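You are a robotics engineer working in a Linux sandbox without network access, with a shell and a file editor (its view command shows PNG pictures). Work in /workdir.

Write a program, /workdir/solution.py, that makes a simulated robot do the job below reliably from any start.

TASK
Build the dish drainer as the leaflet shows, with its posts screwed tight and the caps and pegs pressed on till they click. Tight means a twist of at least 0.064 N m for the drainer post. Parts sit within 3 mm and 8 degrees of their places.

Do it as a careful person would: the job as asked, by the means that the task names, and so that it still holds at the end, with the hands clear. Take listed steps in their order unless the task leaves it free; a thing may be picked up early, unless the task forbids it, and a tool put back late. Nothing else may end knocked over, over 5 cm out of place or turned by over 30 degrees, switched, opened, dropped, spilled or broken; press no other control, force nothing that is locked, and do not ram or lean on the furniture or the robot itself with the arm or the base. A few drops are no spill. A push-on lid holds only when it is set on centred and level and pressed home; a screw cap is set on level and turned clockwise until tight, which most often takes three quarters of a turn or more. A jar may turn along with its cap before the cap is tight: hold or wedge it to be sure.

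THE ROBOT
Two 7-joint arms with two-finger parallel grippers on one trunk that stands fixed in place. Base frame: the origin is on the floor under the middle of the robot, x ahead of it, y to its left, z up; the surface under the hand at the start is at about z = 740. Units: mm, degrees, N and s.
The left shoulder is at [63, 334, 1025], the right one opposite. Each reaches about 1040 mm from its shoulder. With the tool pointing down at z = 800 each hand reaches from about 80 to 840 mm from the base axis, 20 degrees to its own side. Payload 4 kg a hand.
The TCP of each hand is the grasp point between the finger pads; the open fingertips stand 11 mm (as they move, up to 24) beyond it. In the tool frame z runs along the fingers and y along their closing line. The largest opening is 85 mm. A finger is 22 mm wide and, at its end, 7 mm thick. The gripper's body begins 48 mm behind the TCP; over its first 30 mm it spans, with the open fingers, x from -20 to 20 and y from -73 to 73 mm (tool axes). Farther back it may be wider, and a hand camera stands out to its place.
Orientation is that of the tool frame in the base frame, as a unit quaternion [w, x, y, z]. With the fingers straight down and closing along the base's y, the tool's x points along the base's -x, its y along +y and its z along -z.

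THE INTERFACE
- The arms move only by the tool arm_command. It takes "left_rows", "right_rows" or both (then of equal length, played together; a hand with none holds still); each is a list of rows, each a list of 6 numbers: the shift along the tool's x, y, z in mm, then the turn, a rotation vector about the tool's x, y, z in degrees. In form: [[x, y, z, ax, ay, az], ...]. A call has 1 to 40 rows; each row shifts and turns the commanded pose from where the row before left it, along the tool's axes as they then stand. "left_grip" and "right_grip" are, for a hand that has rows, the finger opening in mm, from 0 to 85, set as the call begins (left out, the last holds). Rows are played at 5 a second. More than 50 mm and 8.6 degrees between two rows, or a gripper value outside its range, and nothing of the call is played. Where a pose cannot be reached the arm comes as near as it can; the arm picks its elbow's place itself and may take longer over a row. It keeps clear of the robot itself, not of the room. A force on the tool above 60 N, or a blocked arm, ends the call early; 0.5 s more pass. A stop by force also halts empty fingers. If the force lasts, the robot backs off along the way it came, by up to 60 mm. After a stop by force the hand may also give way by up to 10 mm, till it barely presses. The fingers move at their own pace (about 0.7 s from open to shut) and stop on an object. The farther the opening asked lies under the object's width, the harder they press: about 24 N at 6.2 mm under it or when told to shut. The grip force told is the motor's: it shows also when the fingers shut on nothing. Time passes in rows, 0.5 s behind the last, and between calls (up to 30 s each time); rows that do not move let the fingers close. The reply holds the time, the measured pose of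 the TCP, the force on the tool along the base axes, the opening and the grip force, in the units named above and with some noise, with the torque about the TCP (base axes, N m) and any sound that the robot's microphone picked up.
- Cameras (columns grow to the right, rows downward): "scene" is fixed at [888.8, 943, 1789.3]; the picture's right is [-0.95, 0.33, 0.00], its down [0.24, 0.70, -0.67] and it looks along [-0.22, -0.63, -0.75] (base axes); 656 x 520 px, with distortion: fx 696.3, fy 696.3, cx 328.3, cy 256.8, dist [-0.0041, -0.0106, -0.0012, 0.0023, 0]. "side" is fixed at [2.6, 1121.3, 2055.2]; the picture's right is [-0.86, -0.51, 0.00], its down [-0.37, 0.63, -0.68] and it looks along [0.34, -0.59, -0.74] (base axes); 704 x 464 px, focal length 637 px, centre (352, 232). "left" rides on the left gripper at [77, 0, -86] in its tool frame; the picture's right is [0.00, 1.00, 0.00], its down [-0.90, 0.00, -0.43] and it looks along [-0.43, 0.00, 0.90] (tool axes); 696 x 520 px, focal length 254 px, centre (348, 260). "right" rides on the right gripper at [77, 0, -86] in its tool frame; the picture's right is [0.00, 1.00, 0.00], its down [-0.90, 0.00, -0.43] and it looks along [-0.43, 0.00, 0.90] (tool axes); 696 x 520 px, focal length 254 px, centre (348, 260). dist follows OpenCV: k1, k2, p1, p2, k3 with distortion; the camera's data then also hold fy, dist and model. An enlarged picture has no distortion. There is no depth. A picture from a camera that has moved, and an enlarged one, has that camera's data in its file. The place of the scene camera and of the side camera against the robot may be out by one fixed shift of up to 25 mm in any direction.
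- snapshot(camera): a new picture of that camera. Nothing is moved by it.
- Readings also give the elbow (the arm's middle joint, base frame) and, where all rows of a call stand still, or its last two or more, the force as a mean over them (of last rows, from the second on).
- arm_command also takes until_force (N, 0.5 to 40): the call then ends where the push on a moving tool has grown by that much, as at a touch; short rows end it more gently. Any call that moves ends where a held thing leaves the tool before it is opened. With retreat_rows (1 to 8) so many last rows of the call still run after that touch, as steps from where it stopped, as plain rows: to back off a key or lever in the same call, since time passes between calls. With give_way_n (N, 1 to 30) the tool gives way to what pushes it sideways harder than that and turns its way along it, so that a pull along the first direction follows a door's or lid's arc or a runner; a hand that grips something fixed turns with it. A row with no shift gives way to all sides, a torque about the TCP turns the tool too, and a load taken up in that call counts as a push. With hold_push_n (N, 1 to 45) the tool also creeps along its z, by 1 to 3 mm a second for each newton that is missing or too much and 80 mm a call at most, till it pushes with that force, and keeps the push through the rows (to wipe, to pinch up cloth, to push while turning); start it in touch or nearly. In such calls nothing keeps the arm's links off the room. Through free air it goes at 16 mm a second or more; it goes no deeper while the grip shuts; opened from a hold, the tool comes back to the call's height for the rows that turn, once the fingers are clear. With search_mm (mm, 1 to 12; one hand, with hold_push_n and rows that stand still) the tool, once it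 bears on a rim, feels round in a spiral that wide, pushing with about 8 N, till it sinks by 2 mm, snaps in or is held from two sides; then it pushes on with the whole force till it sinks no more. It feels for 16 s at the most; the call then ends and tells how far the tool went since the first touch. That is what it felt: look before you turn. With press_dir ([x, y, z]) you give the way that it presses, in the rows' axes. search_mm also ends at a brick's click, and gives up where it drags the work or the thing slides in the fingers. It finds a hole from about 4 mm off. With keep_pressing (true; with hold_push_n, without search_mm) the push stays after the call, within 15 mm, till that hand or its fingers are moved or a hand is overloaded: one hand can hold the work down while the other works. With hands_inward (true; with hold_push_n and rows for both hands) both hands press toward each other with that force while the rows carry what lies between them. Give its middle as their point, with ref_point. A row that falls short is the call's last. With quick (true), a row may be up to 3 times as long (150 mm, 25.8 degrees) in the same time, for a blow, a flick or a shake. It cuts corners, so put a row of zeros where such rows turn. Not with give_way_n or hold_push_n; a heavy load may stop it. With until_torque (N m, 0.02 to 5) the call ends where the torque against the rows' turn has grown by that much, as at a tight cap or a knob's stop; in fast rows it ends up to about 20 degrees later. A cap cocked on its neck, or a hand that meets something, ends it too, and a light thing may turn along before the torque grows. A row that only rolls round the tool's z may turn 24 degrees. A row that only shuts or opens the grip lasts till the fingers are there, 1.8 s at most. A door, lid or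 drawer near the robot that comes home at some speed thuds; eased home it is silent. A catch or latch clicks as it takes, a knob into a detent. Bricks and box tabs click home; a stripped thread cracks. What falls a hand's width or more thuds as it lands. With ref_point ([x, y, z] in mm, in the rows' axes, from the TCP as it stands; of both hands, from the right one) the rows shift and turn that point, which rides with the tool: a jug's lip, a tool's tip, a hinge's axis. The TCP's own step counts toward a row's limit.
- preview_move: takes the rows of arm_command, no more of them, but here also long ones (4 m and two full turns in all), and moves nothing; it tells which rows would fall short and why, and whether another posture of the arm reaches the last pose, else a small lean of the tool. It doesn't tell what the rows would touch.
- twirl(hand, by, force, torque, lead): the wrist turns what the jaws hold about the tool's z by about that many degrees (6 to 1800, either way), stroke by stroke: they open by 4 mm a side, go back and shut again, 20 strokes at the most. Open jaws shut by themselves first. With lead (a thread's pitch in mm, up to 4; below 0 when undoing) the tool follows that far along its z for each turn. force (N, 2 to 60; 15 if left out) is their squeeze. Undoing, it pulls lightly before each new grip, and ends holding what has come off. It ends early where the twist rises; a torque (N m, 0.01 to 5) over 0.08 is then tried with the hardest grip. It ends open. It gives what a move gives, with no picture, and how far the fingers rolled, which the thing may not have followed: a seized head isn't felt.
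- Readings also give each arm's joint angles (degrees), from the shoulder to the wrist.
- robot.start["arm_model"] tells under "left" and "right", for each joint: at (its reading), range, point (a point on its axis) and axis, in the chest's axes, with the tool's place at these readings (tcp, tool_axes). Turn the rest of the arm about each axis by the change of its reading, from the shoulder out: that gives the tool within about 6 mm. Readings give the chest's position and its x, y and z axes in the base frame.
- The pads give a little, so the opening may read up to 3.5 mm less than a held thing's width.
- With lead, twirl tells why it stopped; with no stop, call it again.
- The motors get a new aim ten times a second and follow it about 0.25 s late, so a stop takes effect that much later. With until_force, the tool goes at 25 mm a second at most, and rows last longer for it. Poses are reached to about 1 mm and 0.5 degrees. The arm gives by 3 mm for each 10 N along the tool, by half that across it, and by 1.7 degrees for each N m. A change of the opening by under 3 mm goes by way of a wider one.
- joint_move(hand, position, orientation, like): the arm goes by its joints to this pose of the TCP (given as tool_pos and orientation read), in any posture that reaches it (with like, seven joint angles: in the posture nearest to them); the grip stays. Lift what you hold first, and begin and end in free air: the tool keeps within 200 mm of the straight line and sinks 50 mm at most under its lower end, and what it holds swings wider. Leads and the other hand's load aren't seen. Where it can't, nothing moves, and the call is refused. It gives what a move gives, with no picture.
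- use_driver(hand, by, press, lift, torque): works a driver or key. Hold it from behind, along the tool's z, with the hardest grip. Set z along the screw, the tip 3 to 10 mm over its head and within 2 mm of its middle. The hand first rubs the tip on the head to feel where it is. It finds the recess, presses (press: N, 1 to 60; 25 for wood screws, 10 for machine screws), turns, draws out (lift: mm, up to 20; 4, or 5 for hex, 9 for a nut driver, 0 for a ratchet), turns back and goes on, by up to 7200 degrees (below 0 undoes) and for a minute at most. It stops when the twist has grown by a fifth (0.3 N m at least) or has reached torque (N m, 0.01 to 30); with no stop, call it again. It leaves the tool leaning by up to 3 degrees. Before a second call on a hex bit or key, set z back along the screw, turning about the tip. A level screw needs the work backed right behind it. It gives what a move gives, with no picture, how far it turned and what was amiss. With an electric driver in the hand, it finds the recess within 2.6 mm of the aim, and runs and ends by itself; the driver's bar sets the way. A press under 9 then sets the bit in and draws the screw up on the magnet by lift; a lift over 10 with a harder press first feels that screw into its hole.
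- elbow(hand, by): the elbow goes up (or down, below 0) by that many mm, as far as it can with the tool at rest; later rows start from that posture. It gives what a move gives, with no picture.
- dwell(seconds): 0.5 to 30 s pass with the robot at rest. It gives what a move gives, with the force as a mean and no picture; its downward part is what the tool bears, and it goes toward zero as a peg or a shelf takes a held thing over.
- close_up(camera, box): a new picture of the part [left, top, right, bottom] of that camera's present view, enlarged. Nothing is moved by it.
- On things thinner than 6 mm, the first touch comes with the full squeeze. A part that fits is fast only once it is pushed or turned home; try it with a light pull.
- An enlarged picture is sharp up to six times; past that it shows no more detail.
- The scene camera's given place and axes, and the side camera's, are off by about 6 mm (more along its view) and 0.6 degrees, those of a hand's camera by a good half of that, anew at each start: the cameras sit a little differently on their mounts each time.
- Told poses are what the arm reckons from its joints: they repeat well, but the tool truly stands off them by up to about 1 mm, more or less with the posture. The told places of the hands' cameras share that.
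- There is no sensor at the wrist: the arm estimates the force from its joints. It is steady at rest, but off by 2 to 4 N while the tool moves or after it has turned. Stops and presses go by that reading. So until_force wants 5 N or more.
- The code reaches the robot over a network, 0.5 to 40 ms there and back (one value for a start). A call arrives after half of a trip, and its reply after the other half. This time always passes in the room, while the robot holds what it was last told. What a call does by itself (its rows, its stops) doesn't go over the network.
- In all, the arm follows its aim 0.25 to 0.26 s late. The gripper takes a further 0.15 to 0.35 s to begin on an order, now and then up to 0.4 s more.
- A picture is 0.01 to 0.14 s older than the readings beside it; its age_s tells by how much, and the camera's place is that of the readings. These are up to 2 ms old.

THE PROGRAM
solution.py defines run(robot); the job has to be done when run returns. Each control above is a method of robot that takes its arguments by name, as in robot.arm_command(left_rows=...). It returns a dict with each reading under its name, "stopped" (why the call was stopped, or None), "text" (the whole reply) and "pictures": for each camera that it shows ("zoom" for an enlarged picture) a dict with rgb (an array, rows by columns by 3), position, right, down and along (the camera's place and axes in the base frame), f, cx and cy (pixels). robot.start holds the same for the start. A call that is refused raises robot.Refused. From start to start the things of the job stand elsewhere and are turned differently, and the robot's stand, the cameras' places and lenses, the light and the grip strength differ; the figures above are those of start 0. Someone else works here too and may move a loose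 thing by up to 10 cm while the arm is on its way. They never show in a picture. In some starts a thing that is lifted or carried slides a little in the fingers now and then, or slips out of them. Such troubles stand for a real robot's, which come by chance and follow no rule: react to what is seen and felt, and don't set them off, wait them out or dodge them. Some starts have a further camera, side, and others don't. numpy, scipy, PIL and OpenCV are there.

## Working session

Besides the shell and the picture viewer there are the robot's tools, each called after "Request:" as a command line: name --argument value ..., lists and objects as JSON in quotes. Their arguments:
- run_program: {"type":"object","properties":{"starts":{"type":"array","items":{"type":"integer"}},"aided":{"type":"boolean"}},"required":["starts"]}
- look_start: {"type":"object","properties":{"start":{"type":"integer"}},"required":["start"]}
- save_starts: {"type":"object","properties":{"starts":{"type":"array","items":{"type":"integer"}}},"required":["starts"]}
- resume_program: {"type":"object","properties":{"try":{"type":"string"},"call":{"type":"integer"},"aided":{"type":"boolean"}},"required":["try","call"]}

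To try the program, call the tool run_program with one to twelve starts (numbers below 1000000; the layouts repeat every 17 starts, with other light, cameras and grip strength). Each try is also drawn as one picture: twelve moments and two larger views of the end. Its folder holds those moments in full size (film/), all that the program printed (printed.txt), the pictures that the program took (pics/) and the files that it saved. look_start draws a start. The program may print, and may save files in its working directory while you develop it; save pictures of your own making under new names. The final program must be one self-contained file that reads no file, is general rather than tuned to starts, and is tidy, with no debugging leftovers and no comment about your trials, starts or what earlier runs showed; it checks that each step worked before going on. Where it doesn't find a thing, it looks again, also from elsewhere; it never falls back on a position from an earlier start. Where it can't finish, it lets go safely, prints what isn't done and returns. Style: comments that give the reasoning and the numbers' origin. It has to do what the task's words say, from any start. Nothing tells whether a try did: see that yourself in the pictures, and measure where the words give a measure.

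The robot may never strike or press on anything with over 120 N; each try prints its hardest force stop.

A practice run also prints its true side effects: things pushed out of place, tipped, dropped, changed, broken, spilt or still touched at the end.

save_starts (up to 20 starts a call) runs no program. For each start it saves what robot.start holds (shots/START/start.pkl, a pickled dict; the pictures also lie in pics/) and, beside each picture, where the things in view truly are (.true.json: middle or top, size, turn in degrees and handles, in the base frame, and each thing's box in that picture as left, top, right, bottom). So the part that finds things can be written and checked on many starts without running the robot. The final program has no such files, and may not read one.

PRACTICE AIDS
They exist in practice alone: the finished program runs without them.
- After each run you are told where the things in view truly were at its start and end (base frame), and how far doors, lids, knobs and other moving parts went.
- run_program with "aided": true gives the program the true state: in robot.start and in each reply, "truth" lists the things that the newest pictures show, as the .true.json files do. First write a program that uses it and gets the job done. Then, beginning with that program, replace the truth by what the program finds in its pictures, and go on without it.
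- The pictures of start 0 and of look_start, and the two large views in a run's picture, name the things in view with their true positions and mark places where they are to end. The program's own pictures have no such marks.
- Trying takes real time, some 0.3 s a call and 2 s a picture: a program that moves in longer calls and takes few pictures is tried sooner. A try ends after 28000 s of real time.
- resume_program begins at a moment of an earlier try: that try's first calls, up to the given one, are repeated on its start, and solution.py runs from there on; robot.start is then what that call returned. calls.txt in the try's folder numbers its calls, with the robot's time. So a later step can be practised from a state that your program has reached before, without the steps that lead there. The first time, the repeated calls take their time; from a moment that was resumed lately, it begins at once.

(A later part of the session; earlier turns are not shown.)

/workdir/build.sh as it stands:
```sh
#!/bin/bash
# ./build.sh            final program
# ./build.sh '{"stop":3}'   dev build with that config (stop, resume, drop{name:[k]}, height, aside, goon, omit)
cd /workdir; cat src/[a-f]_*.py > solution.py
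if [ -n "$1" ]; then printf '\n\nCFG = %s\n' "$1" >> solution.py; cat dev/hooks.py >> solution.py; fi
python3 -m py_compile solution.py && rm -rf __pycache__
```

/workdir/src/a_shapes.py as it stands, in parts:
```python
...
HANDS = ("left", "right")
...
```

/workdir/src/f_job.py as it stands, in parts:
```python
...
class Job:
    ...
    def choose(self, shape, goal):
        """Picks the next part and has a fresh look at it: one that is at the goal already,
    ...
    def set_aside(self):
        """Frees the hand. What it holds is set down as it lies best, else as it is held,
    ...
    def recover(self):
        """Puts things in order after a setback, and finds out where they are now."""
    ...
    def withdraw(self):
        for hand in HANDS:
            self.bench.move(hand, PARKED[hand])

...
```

```bash
cd /workdir; cat src/e_bench.py
```

```text
# ---------------------------------------------------------------------------- the bench

# The cup, the tallest thing that stands loose, ends 94 mm above the table. Ways keep above that
# everywhere, as such a thing may have been moved since it was last seen.
CRUISE = TABLE + 95
# A post on its board ends 136 mm above the table, the leaflet 262 mm.
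ABOVE_PARTS, ABOVE_ALL = TABLE + 145, TABLE + 255
# Where the left hand looks first (x, y, yaw), and what it looks at next (x, y). The right hand
# does the same, mirrored, and between them they see the whole table from two sides.
STATIONS = ((430, 475, 90), (540, 285, 90), (430, 125, 270))
TARGETS = ((620, 90), (650, 430), (370, 480), (350, 180))
SHELF_SEAT = pose((89, 0, 128))
COUNTS = {POST: 4, HOOP: 5, SHELF: 1, CUP: 1, CAP: 4, PEG: 2}


class Part:
    """A part that is not fitted yet."""

    def __init__(self, shape, T):
        self.shape, self.pose = shape, T
        self.tries, self.failed = 0, []     # how often it was chosen; grasps that missed it

    @property
    def centre(self):
        return self.shape.centre(self.pose)


def patches(mask, least):
    """The rim of each patch of a mask that has at least so many cells."""
    solid = cv2.morphologyEx(mask.astype(np.uint8), cv2.MORPH_OPEN, np.ones((5, 5)))
    rims = cv2.findContours(solid, cv2.RETR_EXTERNAL, cv2.CHAIN_APPROX_SIMPLE)[0]
    return [rim for rim in rims if cv2.contourArea(rim) > least]


def filled(rims):
    mask = np.zeros(GRID, np.uint8)
    for rim in rims:
        cv2.fillConvexPoly(mask, cv2.convexHull(rim), 1)
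    return mask


def box_around(point, radius):
    return point + radius * np.r_[np.eye(3), -np.eye(3)]


def at_rest(shape, T):
    """The pose, with what the pictures leave open set by gravity: a part that is nearly upright
    stands upright, and one that nearly touches the table or a board does."""
    if shape is SHELF:
        return T
    if lean_of(T) < 3:
        T = pose(shape.centre(T)) @ spin(yaw_of(T)) @ pose(-shape.middle)
    for support in (TABLE, BOARD):
        if abs(moved(T, shape.vertices)[:, 2].min() - support) < 2:
            return shape.set_down(T, support)
    return T


def is_bare_table(shape, T, views):
    """A shadow can have a part's outline, but inside it is as green as the table."""
    shares = [cv2.remap(view.share("table"), view.project(moved(T, shape.cores))[None]
                        .astype(np.float32), None, cv2.INTER_LINEAR) for view in views]
    return shape in (POST, PEG, CAP, CUP) and np.mean(shares) > 0.6


class Bench:
    """What is known of the table and the things on it, and the looking that finds it out."""

    def __init__(self, arms):
        self.arms = arms
        self.table = around((480, 0), 900)
        self.ground = np.full(GRID, ABOVE_ALL, np.float32)
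        self.base = self.leaflet = None
        self.strayed = False    # whether the drainer may be elsewhere by now
        self.loose = []         # parts
        self.fitted = []        # (shape, pose on the base)
        self.busy = None        # the hand that holds something

    # -- the room

    def parts(self, shape):
        return [part for part in self.loose if part.shape is shape]

    def things(self, without=None):
        things = [(part.shape, part.pose) for part in self.loose if part is not without]
        if self.base is not None:
            things += [(BASE, self.base)] + [(shape, self.base @ T) for shape, T in self.fitted]
        if self.leaflet is not None:
            things.append((LEAFLET, self.leaflet))
        return things

    def terrain(self, without=None, floor=0):
        return Terrain(np.maximum(self.ground, floor), self.things(without))

    def screens(self, part=None):
        """The pieces of other things that may hide this part or be taken for it.

        Parts show well on the light base and shelf, and may fall on them. Only a search with
        no guess has to keep off the slots of the shelf, while that lies on the table."""
        return [piece for shape, T in self.things(part) for piece in shape.pieces(T)
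                if shape not in (BASE, SHELF) or shape is SHELF and not part and T[2, 3] < CRUISE]

    def gaps_on_way(self, hand, goal):
        return arm_gap(hand, self.arms.way_to(hand, goal), self.arms.tool(OTHER[hand]))

    def move(self, hand, goal, opening=None, load=None, without=None):
        """Takes a hand to a pose, after getting the other one out of the way."""
        if self.busy != OTHER[hand] and self.gaps_on_way(hand, goal).min() < ARM_GAP:
            self.arms.travel(OTHER[hand], PARKED[OTHER[hand]], self.terrain(floor=CRUISE))
        self.arms.travel(hand, goal, self.terrain(without, CRUISE), opening, load)

    # -- looking

    def go_and_face(self, hands, target, distance, dislike, without=None):
        """Takes the hand that can do so best to where it sees the target; returns it, or None."""
        heights, cruise = self.terrain(without).heights, self.terrain(floor=CRUISE)
        options = []
        for hand in hands:
            tools, sights = viewpoints(hand, target, distance)
            if len(tools):
                rays = target - sights[:, None] * np.arange(25.0, distance, 3)[:, None]
                hidden = (rays[..., 2] < heights[cell_of(rays)]).any(1)
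                costs = (effort(hand, self.arms.tool(hand), tools) + 0.3 * strain(hand, tools)
                         + 6 * hidden + dislike(tools, sights))
                options += [(cost, hand, tool) for cost, tool in zip(costs, tools)]
        for _, hand, tool in sorted(options, key=lambda option: option[0]):
            if cruise.hand_clearance(tool, 85, 14) > 18:
                gaps = self.gaps_on_way(hand, tool)
                if self.busy != OTHER[hand] or gaps.min() >= min(ARM_GAP, gaps[0]):
                    self.move(hand, tool, 85)
                    return hand
        return None

    def views_of(self, target, radius, count, distance, without=None, hands=HANDS, rolled=False):
        """Pictures of a spot: first a steep one, then others from directions unlike those so far.

        The table should be behind it, as a dark part doesn't show against the robot's stand."""
        views = []

        def dislike(tools, sights):
            behind = target + sights * (TABLE - 35 - target[2]) / np.minimum(sights[:, 2:], -0.1)
            cost = 3.0 * (self.table[cell_of(behind)] == 0)
            cost += 0 if views else angle_between(sights, -UP) / 8
            for view in views:
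                cost += np.maximum(40 - angle_between(sights, target - view.eye[:3, 3]), 0) / 6
                if rolled:
                    cost += np.maximum(80 - apart(tools @ CAMERA, view.eye)[1], 0) / 12
            return cost

        for _ in range(count):
            hand = self.go_and_face(hands, target, distance, dislike, without)
            if hand is None:
                break
            views.append(self.arms.look(hand, box_around(target, radius)))
            hands = (hand,)
        return views

    def overview(self):
        views = []
        for hand, (x, y, yaw) in itertools.product(HANDS, STATIONS):
            self.move(hand, pose((x, y * SIDE[hand], 1030)) @ spin(yaw * SIDE[hand]) @ DOWN, 85)
            views.append(self.arms.look(hand))
        return views

    def second_overview(self):
        return [view for hand, (x, y) in itertools.product(HANDS, TARGETS) for view in
                self.views_of(np.array([x, y * SIDE[hand], TABLE]), 500, 1, 390, hands=(hand,))]

    def look_round(self, near=None, radius=0):
        """Sets of pictures, each with the area to search: around a place, then everywhere."""
        if near is not None:
            yield (self.views_of(np.r_[near[:2], TABLE], radius, 3, 330),
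                   self.table & around(near, radius + 40))
        yield self.overview(), self.table
        yield self.second_overview(), self.table

    # -- the first survey

    def survey(self):
        """Finds the base, the cameras' errors, the table, the leaflet and the parts."""
        views = []
        for more, area in self.look_round():
            views += more
            if self.find_drainer(views, area) and self.calibrate(views) and self.map_table(views):
                break
        else:
            raise Setback("the base, the table or the leaflet was not found")
        self.ground[:] = ABOVE_PARTS
        holes = moved(self.base, HOLES).mean(0)
        closer = [view for hand in HANDS
                  for view in self.views_of(holes, 110, 3, 285, hands=(hand,), rolled=True)]
        views += self.second_overview()
        if not (self.calibrate(views + closer) and self.map_table(views)):
            raise Setback("the base or the leaflet was not seen again")
        self.loose = []
        for shape, count in COUNTS.items():
            found = find(shape, views, self.table, self.screens(), count)
            self.loose += [Part(shape, each.pose) for each in found]
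        self.map_racks()
        # A part that isn't known is an obstacle that isn't known, so it is sought at once.
        for shape, count in COUNTS.items():
            for _ in range(count - len(self.parts(shape))):
                self.seek(shape, itertools.chain([(views, self.table)], self.look_round()))

    def calibrate(self, views):
        fits = [(view, fit(BASE, self.base, [view], (4, 4, 3, 0.3, 0.3, 1))) for view in views]
        sightings = [(view, each.pose) for view, each in fits if is_sure(each)]
        if sightings:
            self.base = calibrate(sightings)
        return bool(sightings)

    def map_table(self, views):
        """Maps the green table top, the wooden boards on it, and the leaflet."""
        green = patches(Evidence(views, "table").at(TABLE) > 0.5, 2000)
        if not green:
            return False
        table = widened(filled([np.concatenate(green)]), 12)
        lattice = np.zeros_like(table)
        lattice[::5, ::5] = table[::5, ::5]
        guesses = candidates(LEAFLET, Evidence(views, "plain"), LEAFLET.rests, [TABLE], lattice, 1)
        if not guesses:
            return False
        boards = filled(patches(Evidence(views, "board").at(BOARD) * table > 0.5, 500))
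        self.table = table
        self.ground = np.where(widened(boards, 2), BOARD, TABLE).astype(np.float32)
        self.leaflet = fit(LEAFLET, guesses[0], views, (6, 6, 2, 0.2, 2, 1.5)).pose
        return True

    def map_racks(self):
        """The hoops stand in two rails 14 mm high, and the posts on pins."""
        racks = {HOOP: [block((x - 10, x + 10), (-26, 26), (0, 15)) for x in (-45, 45)],
                 POST: [turned((5, 0), (5, 11))]}
        for shape, pieces in racks.items():
            rack = Shape("rack", "plain", pieces)
            for part in self.parts(shape):
                draw_heights(self.ground, rack, rack.set_down(levelled(part.pose), BOARD))

    # -- loose parts

    def examine(self, part):
        """Looks closely at a part from two sides; tells whether it is there."""
        shape, known = part.shape, self.screens(part)
        views = self.views_of(part.centre, shape.radius + 8, 2, 215 + shape.radius / 2, part)
        if not views:
            return False
        best = fit(shape, part.pose, views, (3, 3, 3, 3, 3, 3), known=known)
        if shape is CAP:
            best = refit_cap(best, views)
        if best.agreement < 0.75:
            area = around(part.centre, shape.radius + 20)
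            best = max([best] + find(shape, views, area, known, 1, fallen=True), key=merit)
        taken = any(other is shape and norm(shape.centre(T) - shape.centre(best.pose)) < 12
                    for other, T in self.things(part))
        if taken or best.agreement < 0.5 or best.count < 20 or is_bare_table(shape, best.pose, views):
            return False
        lying_post = shape is POST and 70 < lean_of(best.pose) < 110
        part.pose = at_rest(shape, pin_end(best.pose, views) if lying_post else best.pose)
        return True

    def seek(self, shape, looks):
        """One more loose part of a kind, hinted at by these looks and then seen closely, or None."""
        for views, area in looks:
            for each in find(shape, views, area, self.screens(), 3, fallen=True) if views else ():
                part = Part(shape, each.pose)
                self.loose.append(part)
                if self.examine(part):
                    return part
                self.loose.remove(part)
        return None

    def locate(self, part):
        """The part with its pose renewed. It may have fallen, or been moved by 100 mm."""
        if self.examine(part):
            return part
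        self.loose.remove(part)
        return self.seek(part.shape, self.look_round(part.centre, 120 + part.shape.radius))

    # -- the drainer

    def marker(self):
        """The shape by which the drainer is known at this stage, and its pose on the base."""
        if any(shape is SHELF for shape, _ in self.fitted):
            return SHELF, SHELF_SEAT
        firm = {HOOP: HOOP_ANKLES, POST: [POST_BODY]}
        marks = [("dark", moved(T, piece)) for shape, T in self.fitted for piece in firm[shape]]
        screens = [piece for shape, T in self.fitted for piece in shape.pieces(T)]
        empty = BASE.marks[2 * sum(shape is HOOP for shape, _ in self.fitted):]
        return Shape("drainer", "dark", [TRAY], marks=empty + marks, screens=screens), np.eye(4)

    def find_drainer(self, views, area):
        """Looks for the drainer anywhere in the area; tells whether it was found."""
        shape, seat = self.marker()
        clue = SHELF if shape is SHELF else BASE
        # The holes look the same from both ends; the tray's outline tells which end is which.
        # The shelf doesn't tell, but a drainer that is pushed aside isn't turned round.
        middle = clue.cores.mean(0) * (1, 1, 0)
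        ends = np.eye(4), pose(middle) @ spin(180) @ pose(-middle)
        fits = [fit(shape, guess @ end, [view], (4, 4, 2, 0.3, 0.3, 2)) for view in views
                for guess in candidates(clue, Evidence([view], "dark"), clue.rests,
                                        [TABLE + seat[2, 3]], area, 2) for end in ends
                if clue is BASE or apart(guess @ end, self.base)[1] < 90]
        fits = [each for each in fits if is_sure(each)]
        if fits:
            self.base, self.strayed = max(fits, key=merit).pose @ inverse(seat), False
        return bool(fits)

    def seek_drainer(self):
        if not any(self.find_drainer(*look) for look in self.look_round(self.base[:3, 3], 300)):
            raise Setback("the drainer was not found")

    def base_in(self, view, load):
        """The base's pose as this view shows it, or None. It slides a little when worked on."""
        shape, seat = self.marker()
        known = load + [piece for part in self.loose for piece in part.shape.pieces(part.pose)]
        known += [piece for other, T in self.fitted if other in (CAP, PEG, CUP)
                  for piece in other.pieces(self.base @ T)]
        start = pose((*self.base[:2, 3], TABLE)) @ spin(yaw_of(self.base)) @ seat
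        for slid in (2, 7):
            found = fit(shape, start, [view], (slid, slid, 0.4, 0.05, 0.05, slid / 3), known=known)
            if found.agreement > 0.6 and found.count > 25:
                return found.pose @ inverse(seat)
        return None

    def post_watcher(self, hand, part, target):
        """Sets the other hand where it sees the target from the side, across the working hand's
        fingers but 35 degrees off, so that hoops in a row do not cover each other."""
        closing = self.arms.tool(hand)[:3, 1] * (1, 1, 0)

        def dislike(_, sights):
            aside = angle_between(sights * (1, 1, 0), closing)
            return (np.abs(np.minimum(aside, 180 - aside) - 35) / 12
                    + np.maximum(55 - angle_between(sights, -UP), 0) / 5)

        self.go_and_face((OTHER[hand],), target, 370, dislike, part)

    def close_views(self, hand, part):
        """Pictures of a part over the drainer, from both hands. They renew the base's pose."""
        corners, load = moved(part.pose, part.shape.vertices), part.shape.pieces(part.pose)
        shape, seat = self.marker()
        wide, near = self.arms.look(hand), self.arms.look(hand, corners)
        side = self.arms.look(OTHER[hand], np.r_[corners, moved(self.base @ seat, 0.9 * shape.vertices)])
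        side.hand_pieces += wide.hand_pieces
        own, other = self.base_in(wide, load), self.base_in(side, load)
        self.strayed = own is None and other is None
        if self.strayed:
            if not self.find_drainer([wide, self.arms.look(OTHER[hand])], self.table):
                raise Setback("the drainer is not where it was")
            return [near]
        self.base = other if own is None else own
        if other is None:
            return [near]
        # The arms' errors differ by a millimetre or so; the base ties them together.
        side.told = self.base @ inverse(other) @ side.told
        return [near, side]
```

```bash
cd /workdir; cat src/f_job.py
```

```text
# ---------------------------------------------------------------------------- the job

# seats:   poses on the base
# entry:   how far above its seat a part first meets the drainer
# entered: a part that is lower than this has found its holes or pins
# force:   what pushes it home; it is less than makes it slide in the fingers
Step = namedtuple("Step", "shape seats entry entered force")
STEPS = (
    Step(HOOP, [pose((x, 0, 12)) @ spin(90) for x, _, _ in HOLES[::2]], 15.3, 11, 12),
    Step(POST, [pose((x, y, 18)) for x, y, _ in STUDS], 8.5, 5.8, 8),
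    Step(SHELF, [SHELF_SEAT], 18, 12, 5),
    Step(CAP, [SHELF_SEAT @ pose((x, y, 4)) for x in (49, -49) for y in (-88, 88)], 14, 10, 20),
    Step(PEG, [SHELF_SEAT @ pose((0, y, 4)) for y in (-63, 63)], 10, 6.5, 20),
    Step(CUP, [SHELF_SEAT @ pose((0, 0, -58))], 62, 50, 5),
)
CLICKING = (CAP, PEG)
# A third over the 0.064 N m asked for; above 0.08, twirl also tries it with its hardest grip.
TIGHT = 0.085
# The stud's thread has a pitch of 1 mm and takes three turns. Strokes give it half a turn more,
# or a whole one where twirl cannot finish the work.
PITCH, WINDING, CRANKING = 1, 1250, 1500
TRIES = 6


class Job:
    """Takes the parts to their seats."""

    def __init__(self, robot):
        self.arms = Arms(robot)
        self.bench = Bench(self.arms)
        self.hand, self.part = HANDS[0], None       # the hand and the part in work
        self.held = self.width = None               # its pose in the tool frame, and its width
        self.clicks = 0                             # the count of clicks before it went on

    @property
    def tool(self):
        return self.arms.tool(self.hand)

    @property
    def clicked(self):
        return self.arms.clicks > self.clicks

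    def miss(self, seat, T):
        """How far a part at this pose is from its seat: sideways, upward, and in its lean."""
        offset = inverse(self.bench.base @ seat) @ T
        return norm(offset[:2, 3]), offset[2, 3], lean_of(offset)

    def sits(self, seat, T, height=4):
        """Whether a part is in its seat. The seat allows it less play than this, and a part
        that has missed it stands on a rim, 8 mm or more too high."""
        aside, above, lean = self.miss(seat, T)
        return aside < 4 and above < height and lean < 7

    # -- choosing

    def choose(self, shape, goal):
        """Picks the next part and has a fresh look at it: one that is at the goal already,
        else one that has given no trouble, stands upright and is near."""
        def trouble(part):
            distance = norm(part.pose[:3, 3] - goal[:3, 3])
            return distance > 30, part.tries, lean_of(part.pose) > 10, distance

        bench, parts = self.bench, self.bench.parts(shape)
        self.part = (bench.locate(min(parts, key=trouble)) if parts
                     else bench.seek(shape, bench.look_round()))
        if self.part is None:
            raise Setback(f"no {shape.name} was found")
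        self.part.tries += 1

    def free_places(self, rests):
        """Poses for the part on the bare table with room all round, those between the arms first."""
        shape = self.part.shape
        bare = (self.bench.terrain(self.part).heights <= TABLE) & (self.bench.table > 0)
        room = CELL * cv2.distanceTransform(bare.astype(np.uint8), cv2.DIST_L2, 5) - shape.radius
        spots = CORNER + CELL * np.moveaxis(np.indices(GRID), 0, -1)
        costs = np.where(room > 12, norm(spots - (450, 0)) - 4 * np.minimum(room, 55), np.inf)
        places = []
        for _ in range(6):
            if np.isfinite(costs.min()):
                spot = spots.reshape(-1, 2)[costs.argmin()]
                costs[around(spot, 130) > 0] = np.inf
                places += [pose((*spot, TABLE)) @ spin(yaw) @ pose(shape.centre(rest) * (-1, -1, 0)) @ rest
                           for rest, period in rests for yaw in range(0, max(period, 1), 60)]
        return places

    def stable_places(self):
        """A hoop has to lie, as it can't stand on its own."""
        shape = self.part.shape
        return self.free_places(shape.rests[1:] if shape is HOOP else shape.rests[:2])

    def plan(self, goal, entry):
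        """A move to the goal, or else to a place on the table from which there is one."""
        part, shape, terrain = self.part, self.part.shape, self.bench.terrain(self.part)
        tools = {hand: self.arms.tool(hand) for hand in HANDS}
        first, again = itertools.tee(grasps(shape, part.pose, terrain, part.failed))
        move = plan_move(shape, first, goal, terrain, tools, entry)
        if move:
            return move
        options = list(again)
        for place in self.stable_places():
            move = plan_move(shape, options, place, terrain, tools, 0)
            if move and plan_move(shape, grasps(shape, place, terrain), goal, terrain, tools, entry):
                return move
        raise Setback(f"no grip takes the {shape.name} to its place")

    # -- taking and carrying

    def take(self, move):
        arms, bench, part, shape = self.arms, self.bench, self.part, self.part.shape
        self.hand = hand = move.hand
        held, opening = inverse(move.pick) @ part.pose, min(move.grip.width + move.gap, 85)
        tips = moved(move.pick, gripper_points(round(opening))[0])[:, 2].min()
        rise = moved(part.pose, shape.vertices)[:, 2].max() + 15 - tips
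        part.failed.append(move)
        bench.move(hand, raised(move.pick, rise), opening)

        # A last look, in case the part has been moved while the hand was on its way.
        view = arms.look(hand, moved(part.pose, shape.vertices))
        found = fit(shape, part.pose, [view], (1.5, 1.5, 0.3, 0.3, 0.3, 1), known=bench.screens(part))
        if found.seen > 10:
            if found.agreement < 0.45 or apart(found.pose, part.pose)[0] > 4:
                raise Setback(f"the {shape.name} is not where it was")
            part.pose = found.pose
        pick = part.pose @ inverse(held)
        arms.settle(hand, raised(pick, rise), 1)
        arms.lower(hand, rise, SLOW)
        if self.tool[2, 3] - pick[2, 3] > 4:
            raise Setback(f"the fingers met something above the {shape.name}")

        # The fingers centre the part along their closing line, and only along that.
        self.held, self.width = inverse(self.tool) @ part.pose, move.grip.width
        self.held[1, 3] -= (inverse(self.tool) @ pick)[1, 3]
        bench.busy = hand
        arms.set_fingers(hand, 0)
        self.check_hold()
        part.failed.pop()
        # The rack's holes are 15 mm deep; the part is drawn out slowly so that it doesn't jam.
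        arms.follow(hand, [raised(self.tool, 24)], SLOW)
        self.check_hold()

    def check_hold(self):
        """The pads give by up to 3.5 mm; empty fingers read under 0.8 mm."""
        self.part.pose = self.tool @ self.held
        if not max(self.width - 4.5, 0.8) < self.arms.opening(self.hand) < self.width + 3:
            raise Setback(f"the {self.part.shape.name} is not in the fingers")

    def carry(self, goals, entry, height):
        """Brings the held part to this height over the nearest goal that it can be set on."""
        bench, part = self.bench, self.part
        place = plan_place(self.hand, self.tool, part.shape, self.held, self.width, goals,
                           bench.terrain(part), entry) if goals else None
        if place is None:
            raise Setback(f"held like this, the {part.shape.name} does not get to its place")
        place = raised(place, height)
        distance, angle = apart(self.tool, place)
        if distance > 30 or angle > 20:
            bench.move(self.hand, place, load=moved(self.held, shape_points(part.shape)), without=part)
        else:
            self.arms.settle(self.hand, place)
        self.check_hold()

    def look_at_held(self):
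        """Measures how the part sits in the fingers, and where the drainer is."""
        part, shape = self.part, self.part.shape
        self.check_hold()
        views, known = self.bench.close_views(self.hand, part), self.bench.screens(part)
        # A cap's outline hardly shows how it is turned; the grasp tells that better.
        turns = np.array([1.5, 2.5, 1]) * (0.3 if shape is CAP else 1)
        found = fit(shape, part.pose, views, (2, 0.5, 1.5, *turns), self.tool, known)
        if found.agreement < 0.75:
            # It may have slid: down, or round the line between the pads.
            pads = self.tool @ pose((0, 0, finger_reach(self.width) - 12))
            guesses = [raised(pads @ pose(turn=(0, swing, 0)) @ inverse(pads) @ part.pose, -drop)
                       for swing in ((0,) if shape is CAP else (0, 12, -12, 30, -30))
                       for drop in (0, 8, 16)]
            slid = max((fit(shape, guess, views, (4, 0.8, 4, *2 * turns), self.tool, known)
                        for guess in guesses), key=merit)
            if slid.agreement > found.agreement + 0.15:
                found = slid
        if found.agreement > 0.45:
            part.pose, self.held = found.pose, inverse(self.tool) @ found.pose

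    def let_go(self):
        self.part.pose = self.tool @ self.held
        self.arms.set_fingers(self.hand, self.width + LEAVE_GAP)
        self.bench.busy = None
        self.arms.rise(self.hand, 45)

    def put_down(self, places):
        self.carry(places, 0, 20)
        self.arms.lower(self.hand, 21)
        self.let_go()

    # -- fitting

    def hover(self, step, seat):
        goal = self.bench.base @ seat
        self.carry([goal], step.entry, step.entry + 25)
        self.bench.post_watcher(self.hand, self.part, step.shape.centre(raised(goal, step.entry)))

    def insert(self, step, seat):
        """Lowers the held part into its seat and presses it down."""
        arms, hand = self.arms, self.hand

        def height():
            return self.miss(seat, self.tool @ self.held)[1]

        self.hover(step, seat)
        for _ in range(6):
            self.look_at_held()
            aside, _, lean = self.miss(seat, self.part.pose)
            if aside > 5 or lean > 5:
                self.hover(step, seat)
                continue
            self.carry([self.bench.base @ seat], step.entry, step.entry + 6)
            self.clicks = arms.clicks
            arms.lower(hand, height() + 1)
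            if height() > step.entered:
                arms.press(hand, 8, 2, search_mm=4)
            if height() < step.entered:
                if not self.clicked:
                    arms.press(hand, step.force, 2)
                # It may have slid in the fingers instead. A click rules that out, and so does
                # the cup's long way down; the other parts are looked at.
                if step.shape in (HOOP, POST, SHELF):
                    self.look_at_held()
                self.check_hold()
                if self.clicked or self.sits(seat, self.part.pose, step.entered):
                    return
            arms.rise(hand, step.entry + 25 - height())
        raise Setback(f"the {step.shape.name} does not enter its seat")

    def bring(self, step, seat):
        """Takes the part to its seat, if need be by way of a place where it is gripped anew."""
        goal = self.bench.base @ seat
        for _ in range(3):
            move = self.plan(goal, step.entry)
            self.take(move)
            if move.goal is goal:
                self.insert(step, seat)
                self.let_go()
                return
            self.put_down([move.goal])
            if not self.bench.examine(self.part):
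                break
        raise Setback(f"the {step.shape.name} did not stay as it was set down")

    def press_home(self, shape, seat):
        """Presses a part that sits on its pin with the shut fingertips, harder if it doesn't click."""
        arms, bench = self.arms, self.bench
        top, terrain = shape.vertices[:, 2].max(), bench.terrain(self.part)
        for slant, hand in itertools.product(SLANTS, (self.hand, OTHER[self.hand])):
            touch = inverse(grip((0, 0, top), 0, 0, slant).tool)
            place = plan_place(hand, arms.tool(hand), shape, touch, 0, [bench.base @ seat], terrain, 1)
            if place is not None:
                self.hand = hand
                bench.move(hand, raised(place, 22), 0)
                arms.settle(hand, raised(place, 18))
                arms.lower(hand, 20)
                for force in (30, 45):
                    if not self.clicked:
                        arms.press(hand, force, 2)
                arms.rise(hand, 45)
                arms.set_fingers(hand, 40)
                return
        raise Setback(f"no hand can press on the {shape.name}")

    def wind(self, stroke, angle, squeezed, pace):
        """Turns the post by at least this angle, stroke by stroke. Once it is tight the pads
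        slide on it, so the squeeze limits the twist."""
        arms, hand = self.arms, self.hand
        turning = raised(stroke, -np.arange(len(stroke)) * 10 / 360 * PITCH)
        for count in range(int(np.ceil(angle / 10 / (len(stroke) - 1)))):
            if count:
                arms.follow(hand, stroke[::-1], pace, rest=1)
            arms.settle(hand, stroke[0], 1.2)
            try:
                arms.set_fingers(hand, squeezed)
                if not 9.5 < arms.opening(hand) < 17:
                    raise Setback("the post is not between the fingers")
                arms.follow(hand, self.tool @ inverse(stroke[0]) @ turning, pace)
            finally:
                arms.set_fingers(hand, 14 + LEAVE_GAP)

    def screw(self, seat):
        """Turns the post on its stud clockwise; tells whether the wrist felt it get tight."""
        arms, post = self.arms, self.part
        post.pose = pose((*post.pose[:2, 3], TABLE + seat[2, 3]))
        hand, stroke = plan_stroke(post.pose, self.bench.terrain(post), self.hand)
        if hand is None:
            raise Setback("no hand can turn the post")
        self.hand, upright = hand, lean_of(stroke[0]) > 177
        self.bench.move(hand, raised(stroke[0], 45), 14 + LEAVE_GAP)
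        if arms.lower(hand, 42, SLOW):
            raise Setback("the fingers met something above the post")
        self.bench.strayed = True
        if upright:
            # twirl's strokes are short and slow, so it only does the end.
            self.wind(stroke, WINDING, 9, BRISK)
            third = len(stroke) // 3
            arms.follow(hand, stroke[:third:-1], BRISK, rest=1)
            arms.settle(hand, stroke[third + 1], 1)
            for _ in range(3):
                arms.call("twirl", hand=hand, by=720, force=20, torque=TIGHT, lead=PITCH)
                if "rose to the torque" in arms.now["text"]:
                    break
            else:
                raise Setback("the post does not get tight")
        else:
            self.wind(stroke, CRANKING, 0, STEADY)
        arms.rise(hand, 45)
        return upright

    def confirm(self, seat, height):
        """Checks that the part is in its seat: from where the hands are, else from closer by."""
        bench, part = self.bench, self.part
        views = bench.close_views(self.hand, part)
        part.pose = bench.base @ seat
        found = fit(part.shape, part.pose, views, (2, 2, 3, 2, 2, 2), known=bench.screens(part))
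        if not (found.agreement > 0.6 and self.sits(seat, found.pose, height)
                or bench.examine(part) and self.sits(seat, part.pose, height)):
            raise Setback(f"the {part.shape.name} is not home in its seat")

    def install(self, step, seat):
        """One try at filling a seat."""
        bench, shape = self.bench, step.shape
        self.choose(shape, bench.base @ seat)
        # After a setback the part may be in its seat already. A post may have been turned and
        # must stay there; a cap or peg that has not clicked is taken off and set on anew.
        if not self.sits(seat, self.part.pose, step.entered) or shape in CLICKING and not self.clicked:
            self.bring(step, seat)
        if shape in CLICKING:
            if not self.clicked:
                self.press_home(shape, seat)
            if not self.clicked:
                raise Setback(f"the {shape.name} does not click")
        elif shape is POST and not self.screw(seat):
            # With no twist to go by, the height has to tell: a loose post stands 3 mm higher.
            self.confirm(seat, 1.8)
        else:
            self.confirm(seat, 4)
        bench.loose.remove(self.part)
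        bench.fitted.append((shape, seat))
        self.part, self.clicks = None, self.arms.clicks

    def check_clicks(self):
        """If a cap or peg was heard to come off later on, all are pressed once more."""
        clicking = [(shape, seat) for shape, seat in self.bench.fitted if shape in CLICKING]
        for shape, seat in clicking:
            self.clicks = self.arms.clicks
            if self.clicks < len(clicking):
                self.press_home(shape, seat)
        if self.arms.clicks < len(clicking):
            raise Setback("a cap or peg has come loose")

    # -- setbacks

    def set_aside(self):
        """Frees the hand. What it holds is set down as it lies best, else as it is held,
        and at the worst right where it is."""
        arms, part = self.arms, self.part
        as_held = [(part.shape.set_down(self.tool @ self.held, 0), 360)]
        for places in self.stable_places(), self.free_places(as_held):
            with contextlib.suppress(Setback):
                self.check_hold()
                self.put_down(places)
            if not self.bench.busy:
                return
        if arms.opening(self.hand) > 0.8:
            arms.lower(self.hand, self.tool[2, 3] - TABLE, SLOW)
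        self.let_go()
        part.pose = part.shape.set_down(part.pose, min(self.bench.ground[cell_of(part.centre)], BOARD))

    def recover(self):
        """Puts things in order after a setback, and finds out where they are now."""
        if self.bench.busy:
            self.set_aside()
        if self.bench.strayed:
            self.bench.seek_drainer()
        part, self.part = self.part, None
        if part is not None:
            self.bench.locate(part)

    def persist(self, action):
        """Tries an action anew after each setback; tells whether it was done."""
        for _ in range(TRIES):
            try:
                self.recover()
                action()
                return True
            except Setback as setback:
                print(f"Setback: {setback}.")
        return False

    def withdraw(self):
        for hand in HANDS:
            self.bench.move(hand, PARKED[hand])

    def build(self):
        """Does the tasks in their order, and returns the names of those that are left."""
        tasks = [("finding the parts", self.bench.survey)]
        tasks += [(f"{step.shape.name} {number}", functools.partial(self.install, step, seat))
                  for step in STEPS for number, seat in enumerate(step.seats, 1)]
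        tasks += [("making sure of the clicks", self.check_clicks)]
        while tasks and self.persist(tasks[0][1]):
            tasks.pop(0)
        if not self.persist(self.withdraw):
            tasks.append(("getting the hands clear", self.withdraw))
        return [name for name, _ in tasks]


def run(robot):
    left = Job(robot).build()
    print("Not done: " + ", ".join(left) + "." if left else "The dish drainer is built.")
```

```bash
cd /workdir; cat dev/hooks.py; cat dev/lg.py; cat dev/show.py; ls runs
```

```text
# ======== DEV HOOKS
import pickle, os, time, sys, json, traceback, inspect, gzip
np.set_printoptions(precision=1, suppress=True, linewidth=200)
class D: n=0; t=0; pic=0; job=None; fit=0; views=[]; quiet=0; t0=time.time(); takes={}
LOG=open('log.txt','w',buffering=1)
def log(*a): _print('%4d %6.1f'%(D.n,D.t),*a,file=LOG)
_print=print
def print(*a,**k): _print(*a,**k);log('PRINT',*a)
def ps(T): return '%s %s'%(T[:3,3],turn_of(T))
def tl(T):
    t,y=tilt_and_yaw(T);return '%s y%.0f t%s'%(T[:3,3],y,t[:2].round())
class Rob:
    def __init__(s,r): s.r=r;s.start=r.start;s.Refused=r.Refused
    def __getattr__(s,name):
        def f(**k):
            r=getattr(s.r,name)(**k);D.n+=1
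            if name not in('snapshot','close_up'):
                D.t=r['t'];h=k.get('hand') or ('left' if 'left_rows' in k else 'right')
                ex=[l for l in r['text'].split('\n') if not l.startswith(('left_','right_','chest','t:')) and 'joints allow' not in l]
                w,x,y,z=r[h+'_orientation'];T=pose(r[h+'_tool_pos'],Rotation.from_quat([x,y,z,w]).as_rotvec(degrees=True))
                st=[fr.function for fr in inspect.stack(0)[2:9] if fr.function not in('ask','call','play','follow')][:2]
                log(h[0],'/'.join(st),len(k.get(h+'_rows',[])) or name,{a:b for a,b in k.items() if a in('hold_push_n','search_mm',h+'_grip')} or '',tl(T),'F',r[h+'_contact_force'],'w',r[h+'_gripper_width'],r[h+'_finger_force'],'j7 %.0f ey %.0f'%(r[h+'_joint angles'][6],r[h+'_elbow'][1]),'!! '+' | '.join(ex) if ex else '')
            elif 'heard' in r['text']: log('picture !!',r['text'][-80:])
            return r
        return f
_look=Arms.look
def look(s,hand,points=None):
    v=_look(s,hand,points);v.n=D.n;v.hand=hand
    os.makedirs('v',exist_ok=True)
    pickle.dump(v.__dict__|{'lens':v.lens.__dict__,'signs':None},open('v/%04d.pkl'%D.n,'wb'))
    log('look',hand,'f%.0f'%v.focal);return v
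Arms.look=look
SH={s.name:s for s in (BASE,HOOP,POST,CAP,PEG,CUP,SHELF,LEAFLET)}
_fit=fit
def fit(shape,guess,views,spread,axes=None,known=()):
    f=_fit(shape,guess,views,spread,axes,known);who=inspect.stack(0)[1].function
    if who=='<genexpr>': who='slid'
    if who not in('find','find_drainer','refit_cap'):
        D.fit+=1;d=shape.centre(f.pose)-shape.centre(guess);r=turn_of(f.pose@inverse(guess))
        if axes is not None: d,r=d@axes[:3,:3],r@axes[:3,:3]
        log('  fit#%d'%D.fit,who,shape.name,[v.n for v in views],'a%.2f n%d'%(f.agreement,f.count),'c',shape.centre(f.pose),'lean %.1f'%lean_of(f.pose),'d',d,r)
        os.makedirs('f',exist_ok=True)
        pickle.dump(dict(shape=shape.name,marks=shape.marks if shape.name not in SH else None,screens=shape.screens,guess=guess,views=[(v.n,v.told,v.hand_pieces[8:],v.lens.error) for v in views],spread=spread,axes=axes,known=[k.astype(np.float32) for k in known],pose=f.pose),open('f/%04d.pkl'%D.fit,'wb'))
    return f
def fs(shape,f): return 'a%.2f n%d c%s lean %.0f'%(f.agreement,f.count,shape.centre(f.pose),lean_of(f.pose))
_find=find
def find(shape,views,area,known,wanted,fallen=False):
    t=time.time();r=_find(shape,views,area,known,wanted,fallen)
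    log('  find',shape.name,fallen,[v.n for v in views][:4],'%.0fs'%(time.time()-t),' | '.join(fs(shape,f) for f in r));return r
find.__name__='find'
def wrap(cls,name,show):
    old=getattr(cls,name)
    def new(s,*a,**k):
        t=time.time();r=old(s,*a,**k);log('  >',name,show(s,r,*a,**k),'%.0fs'%(time.time()-t) if name=='plan' else '');return r
    setattr(cls,name,new)
wrap(Bench,'examine',lambda s,r,p:'%s %s c%s lean %.0f yaw %.0f'%(r,p.shape.name,p.centre,lean_of(p.pose),yaw_of(p.pose)))
wrap(Bench,'find_drainer',lambda s,r,*a:'%s %s'%(r,r and ps(s.base)))
wrap(Job,'plan',lambda s,m,goal,entry:(m.hand,round(m.cost,1),m.goal is goal or ps(m.goal),tl(m.pick),ps(m.grip.tool),m.gap))
wrap(Job,'sits',lambda s,r,seat,T,h=4:'%s %s %s'%(inspect.stack(0)[2].function,r,np.array(s.miss(seat,T))))
def state(j):
    b=j.bench
    return dict(n=D.n,table=b.table,ground=b.ground,base=b.base,leaflet=b.leaflet,loose=[(p.shape.name,p.pose) for p in b.loose],fitted=[(s.name,T) for s,T in b.fitted],lenses={h:l.__dict__ for h,l in j.arms.lenses.items()},clicks=j.arms.clicks)
def restore(j,S):
    b=j.bench;b.table,b.ground,b.base,b.leaflet=S['table'],S['ground'],S['base'],S['leaflet'];D.n=S['n']
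    b.loose=[Part(SH[n],T) for n,T in S['loose']];b.fitted=[(SH[n],T) for n,T in S['fitted']];j.clicks=j.arms.clicks=S.get('clicks',0)
    for h in HANDS: j.arms.lenses[h].__dict__.update(S['lenses'][h])
    D.skip=len(b.fitted);b.survey=lambda:None
D.skip=0
_install=Job.install
class Stop(BaseException): pass
def install(s,step,seat):
    if D.skip: D.skip-=1;return
    pickle.dump(state(s),gzip.open('state%04d.gz'%D.n,'wb'))
    log('==== install',step.shape.name,len(s.bench.fitted),'real %.0f'%(time.time()-D.t0))
    if not s.bench.fitted: log('parts',*['\n      %s %s lean %.0f'%(p.shape.name,p.centre,lean_of(p.pose)) for p in s.bench.loose],'\n base',ps(s.bench.base),'leaflet',ps(s.bench.leaflet),[ps(l.error) for l in s.arms.lenses.values()])
    if len(s.bench.fitted)>=CFG.get('stop',99): raise Stop
    if step.shape.name in CFG.get('omit',()): return
    return _install(s,step,seat)
Job.install=install
_take=Job.take
def take(s,move):
    _take(s,move);name=s.part.shape.name;k=D.takes[name]=D.takes.get(name,0)+1
    if k in CFG.get('drop',{}).get(name,()):
        g=np.random.default_rng(int(abs(s.tool[0,3]*1000)));h=g.uniform(*CFG.get('height',(0,20)));d=g.normal(size=2)*CFG.get('aside',3)
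        log('DROP',name,'%.0f'%(24+h),d);s.arms.follow(s.hand,[raised(s.tool,h),pose((*d,h))@s.tool],GENTLE)
        s.arms.set_fingers(s.hand,s.width+14);s.arms.set_fingers(s.hand,0);s.check_hold()
Job.take=take
_persist=Job.persist
def persist(s,action):
    r=_persist(s,action)
    if not r and CFG.get('goon'): print('GAVE UP, going on');return True
    return r
Job.persist=persist
_init=Job.__init__
def init(s,robot):
    _init(s,Rob(robot));D.job=s
    if CFG.get('resume'): restore(s,pickle.load(gzip.open(CFG['resume'])))
Job.__init__=init
_run=run
def run(robot):
    try: _run(robot)
    except Stop: pass
    except Exception: _print(traceback.format_exc()[-900:]);log(traceback.format_exc())
    print('end t %.0f real %.0f calls %d'%(D.t,time.time()-D.t0,D.n))
# lg.py RUN from to [a]  compact log
import sys,re,glob
run=glob.glob('/workdir/runs/'+sys.argv[1]+'*')[0];a,b=int(sys.argv[2]),int(sys.argv[3]);allm=len(sys.argv)>4
out=[];last=None
for l in open(run+'/log.txt'):
    l=l.rstrip();m=re.match(r'\s*(\d+)\s+([\d.]+) (.*)',l)
    if not m: continue
    n=int(m[1])
    if not a<=n<=b: continue
    r=m[3]
    if r.startswith('look'): continue
    if not allm and re.search(r'travel|mind_elbow|settle/',r) and '!!' not in r: continue
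    r=re.sub(r'; the commanded pose.*?(got|one)','',r);r=r.replace('the force on the tool changed by as much as was asked','TOUCH').replace('np.float64','')
    r=re.sub(r' j7 \S+ ey \S+','',r) if not allm else r
    r=re.sub(r'stopped in row (\d+) \(\w+ hand\)',r'stop\1',r);r=re.sub(r'\[ +','[',r);r=re.sub(r' +',' ',r)
    f=re.match(r' ?fit#(\d+) (\S+) (\S+) (\[.*?\]) a([\d.]+)',r)
    if f:
        key=(f[2],f[3],f[4])
        if last and last[0]==key:
            if float(f[5])>last[1]: out[-1]='%d %s (+)'%(n,r);last=(key,float(f[5]))
            continue
        last=(key,float(f[5]))
        if f[2]=='base_in' and float(f[5])>.7 and not allm: last=None;continue
    else: last=None
    out.append('%d %s'%(n,r))
print('\n'.join(x[:230] for x in out))
# show.py RUN item... ; item = fit number, or vN for a plain view
exec(open('/workdir/dev/lib.py').read())
ims=[];lab=[];run=sys.argv[1]
for a in sys.argv[2:]:
    if ':' in a: run,a=a.split(':')
    if a[0]=='v': ims.append(getv(run,int(a[1:])).rgb);lab.append(a)
    else:
        F=getf(run,int(a))
        for v in F['views']: ims.append(draw(v,[(F['shape'],F['pose'])],F['known']));lab.append(f'#{a} v{v.n}')
mont(ims,'/workdir/tmp/a.png',3 if len(ims)!=4 else 2,float(os.environ.get('S',.85)),lab)
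002_start11
003_start11
004_start11
005_start11
006_start11
007_start11
008_start11
009_start11
010_start11
011_start0
011_start10
011_start14
011_start16
011_start4
011_start7
012_start16
013_start11
013_start3
014_start17
014_start20
014_start24
014_start33
```

```bash
cd /workdir; python3 - <<'E'
p='src/f_job.py';s=open(p).read()
s=s.replace('''        bench, shape = self.bench, step.shape
        self.choose(shape, bench.base @ seat)
''','''        bench, shape = self.bench, step.shape
        self.recover()
        self.choose(shape, bench.base @ seat)
''')
s=s.replace('''            try:
                self.recover()
                action()
''','''            try:
                action()
''')
s=s.replace('''    def withdraw(self):
        for hand in HANDS:
''','''    def withdraw(self):
        """Ends with empty hands, well clear of the work."""
        if self.bench.busy:
            self.set_aside()
        for hand in HANDS:
''')
open(p,'w').write(s)
E
./build.sh '{}'; ls runs/014_start17/*.gz | tail -3; (timeout 500 python3 dev/mock.py blind 2>&1 | tail -8)
```

```text
runs/014_start17/state0577.gz
runs/014_start17/state0599.gz
runs/014_start17/state0626.gz
Setback: the base, the table or the leaflet was not found.
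Setback: the base, the table or the leaflet was not found.
Setback: the base, the table or the leaflet was not found.
Setback: the base, the table or the leaflet was not found.
Setback: the base, the table or the leaflet was not found.
Setback: the base, the table or the leaflet was not found.
Not done: finding the parts, hoop 1, hoop 2, hoop 3, hoop 4, hoop 5, post 1, post 2, post 3, post 4, shelf 1, cap 1, cap 2, cap 3, cap 4, peg 1, peg 2, cup 1, making sure of the clicks.
end t 277 real 7 calls 325
```

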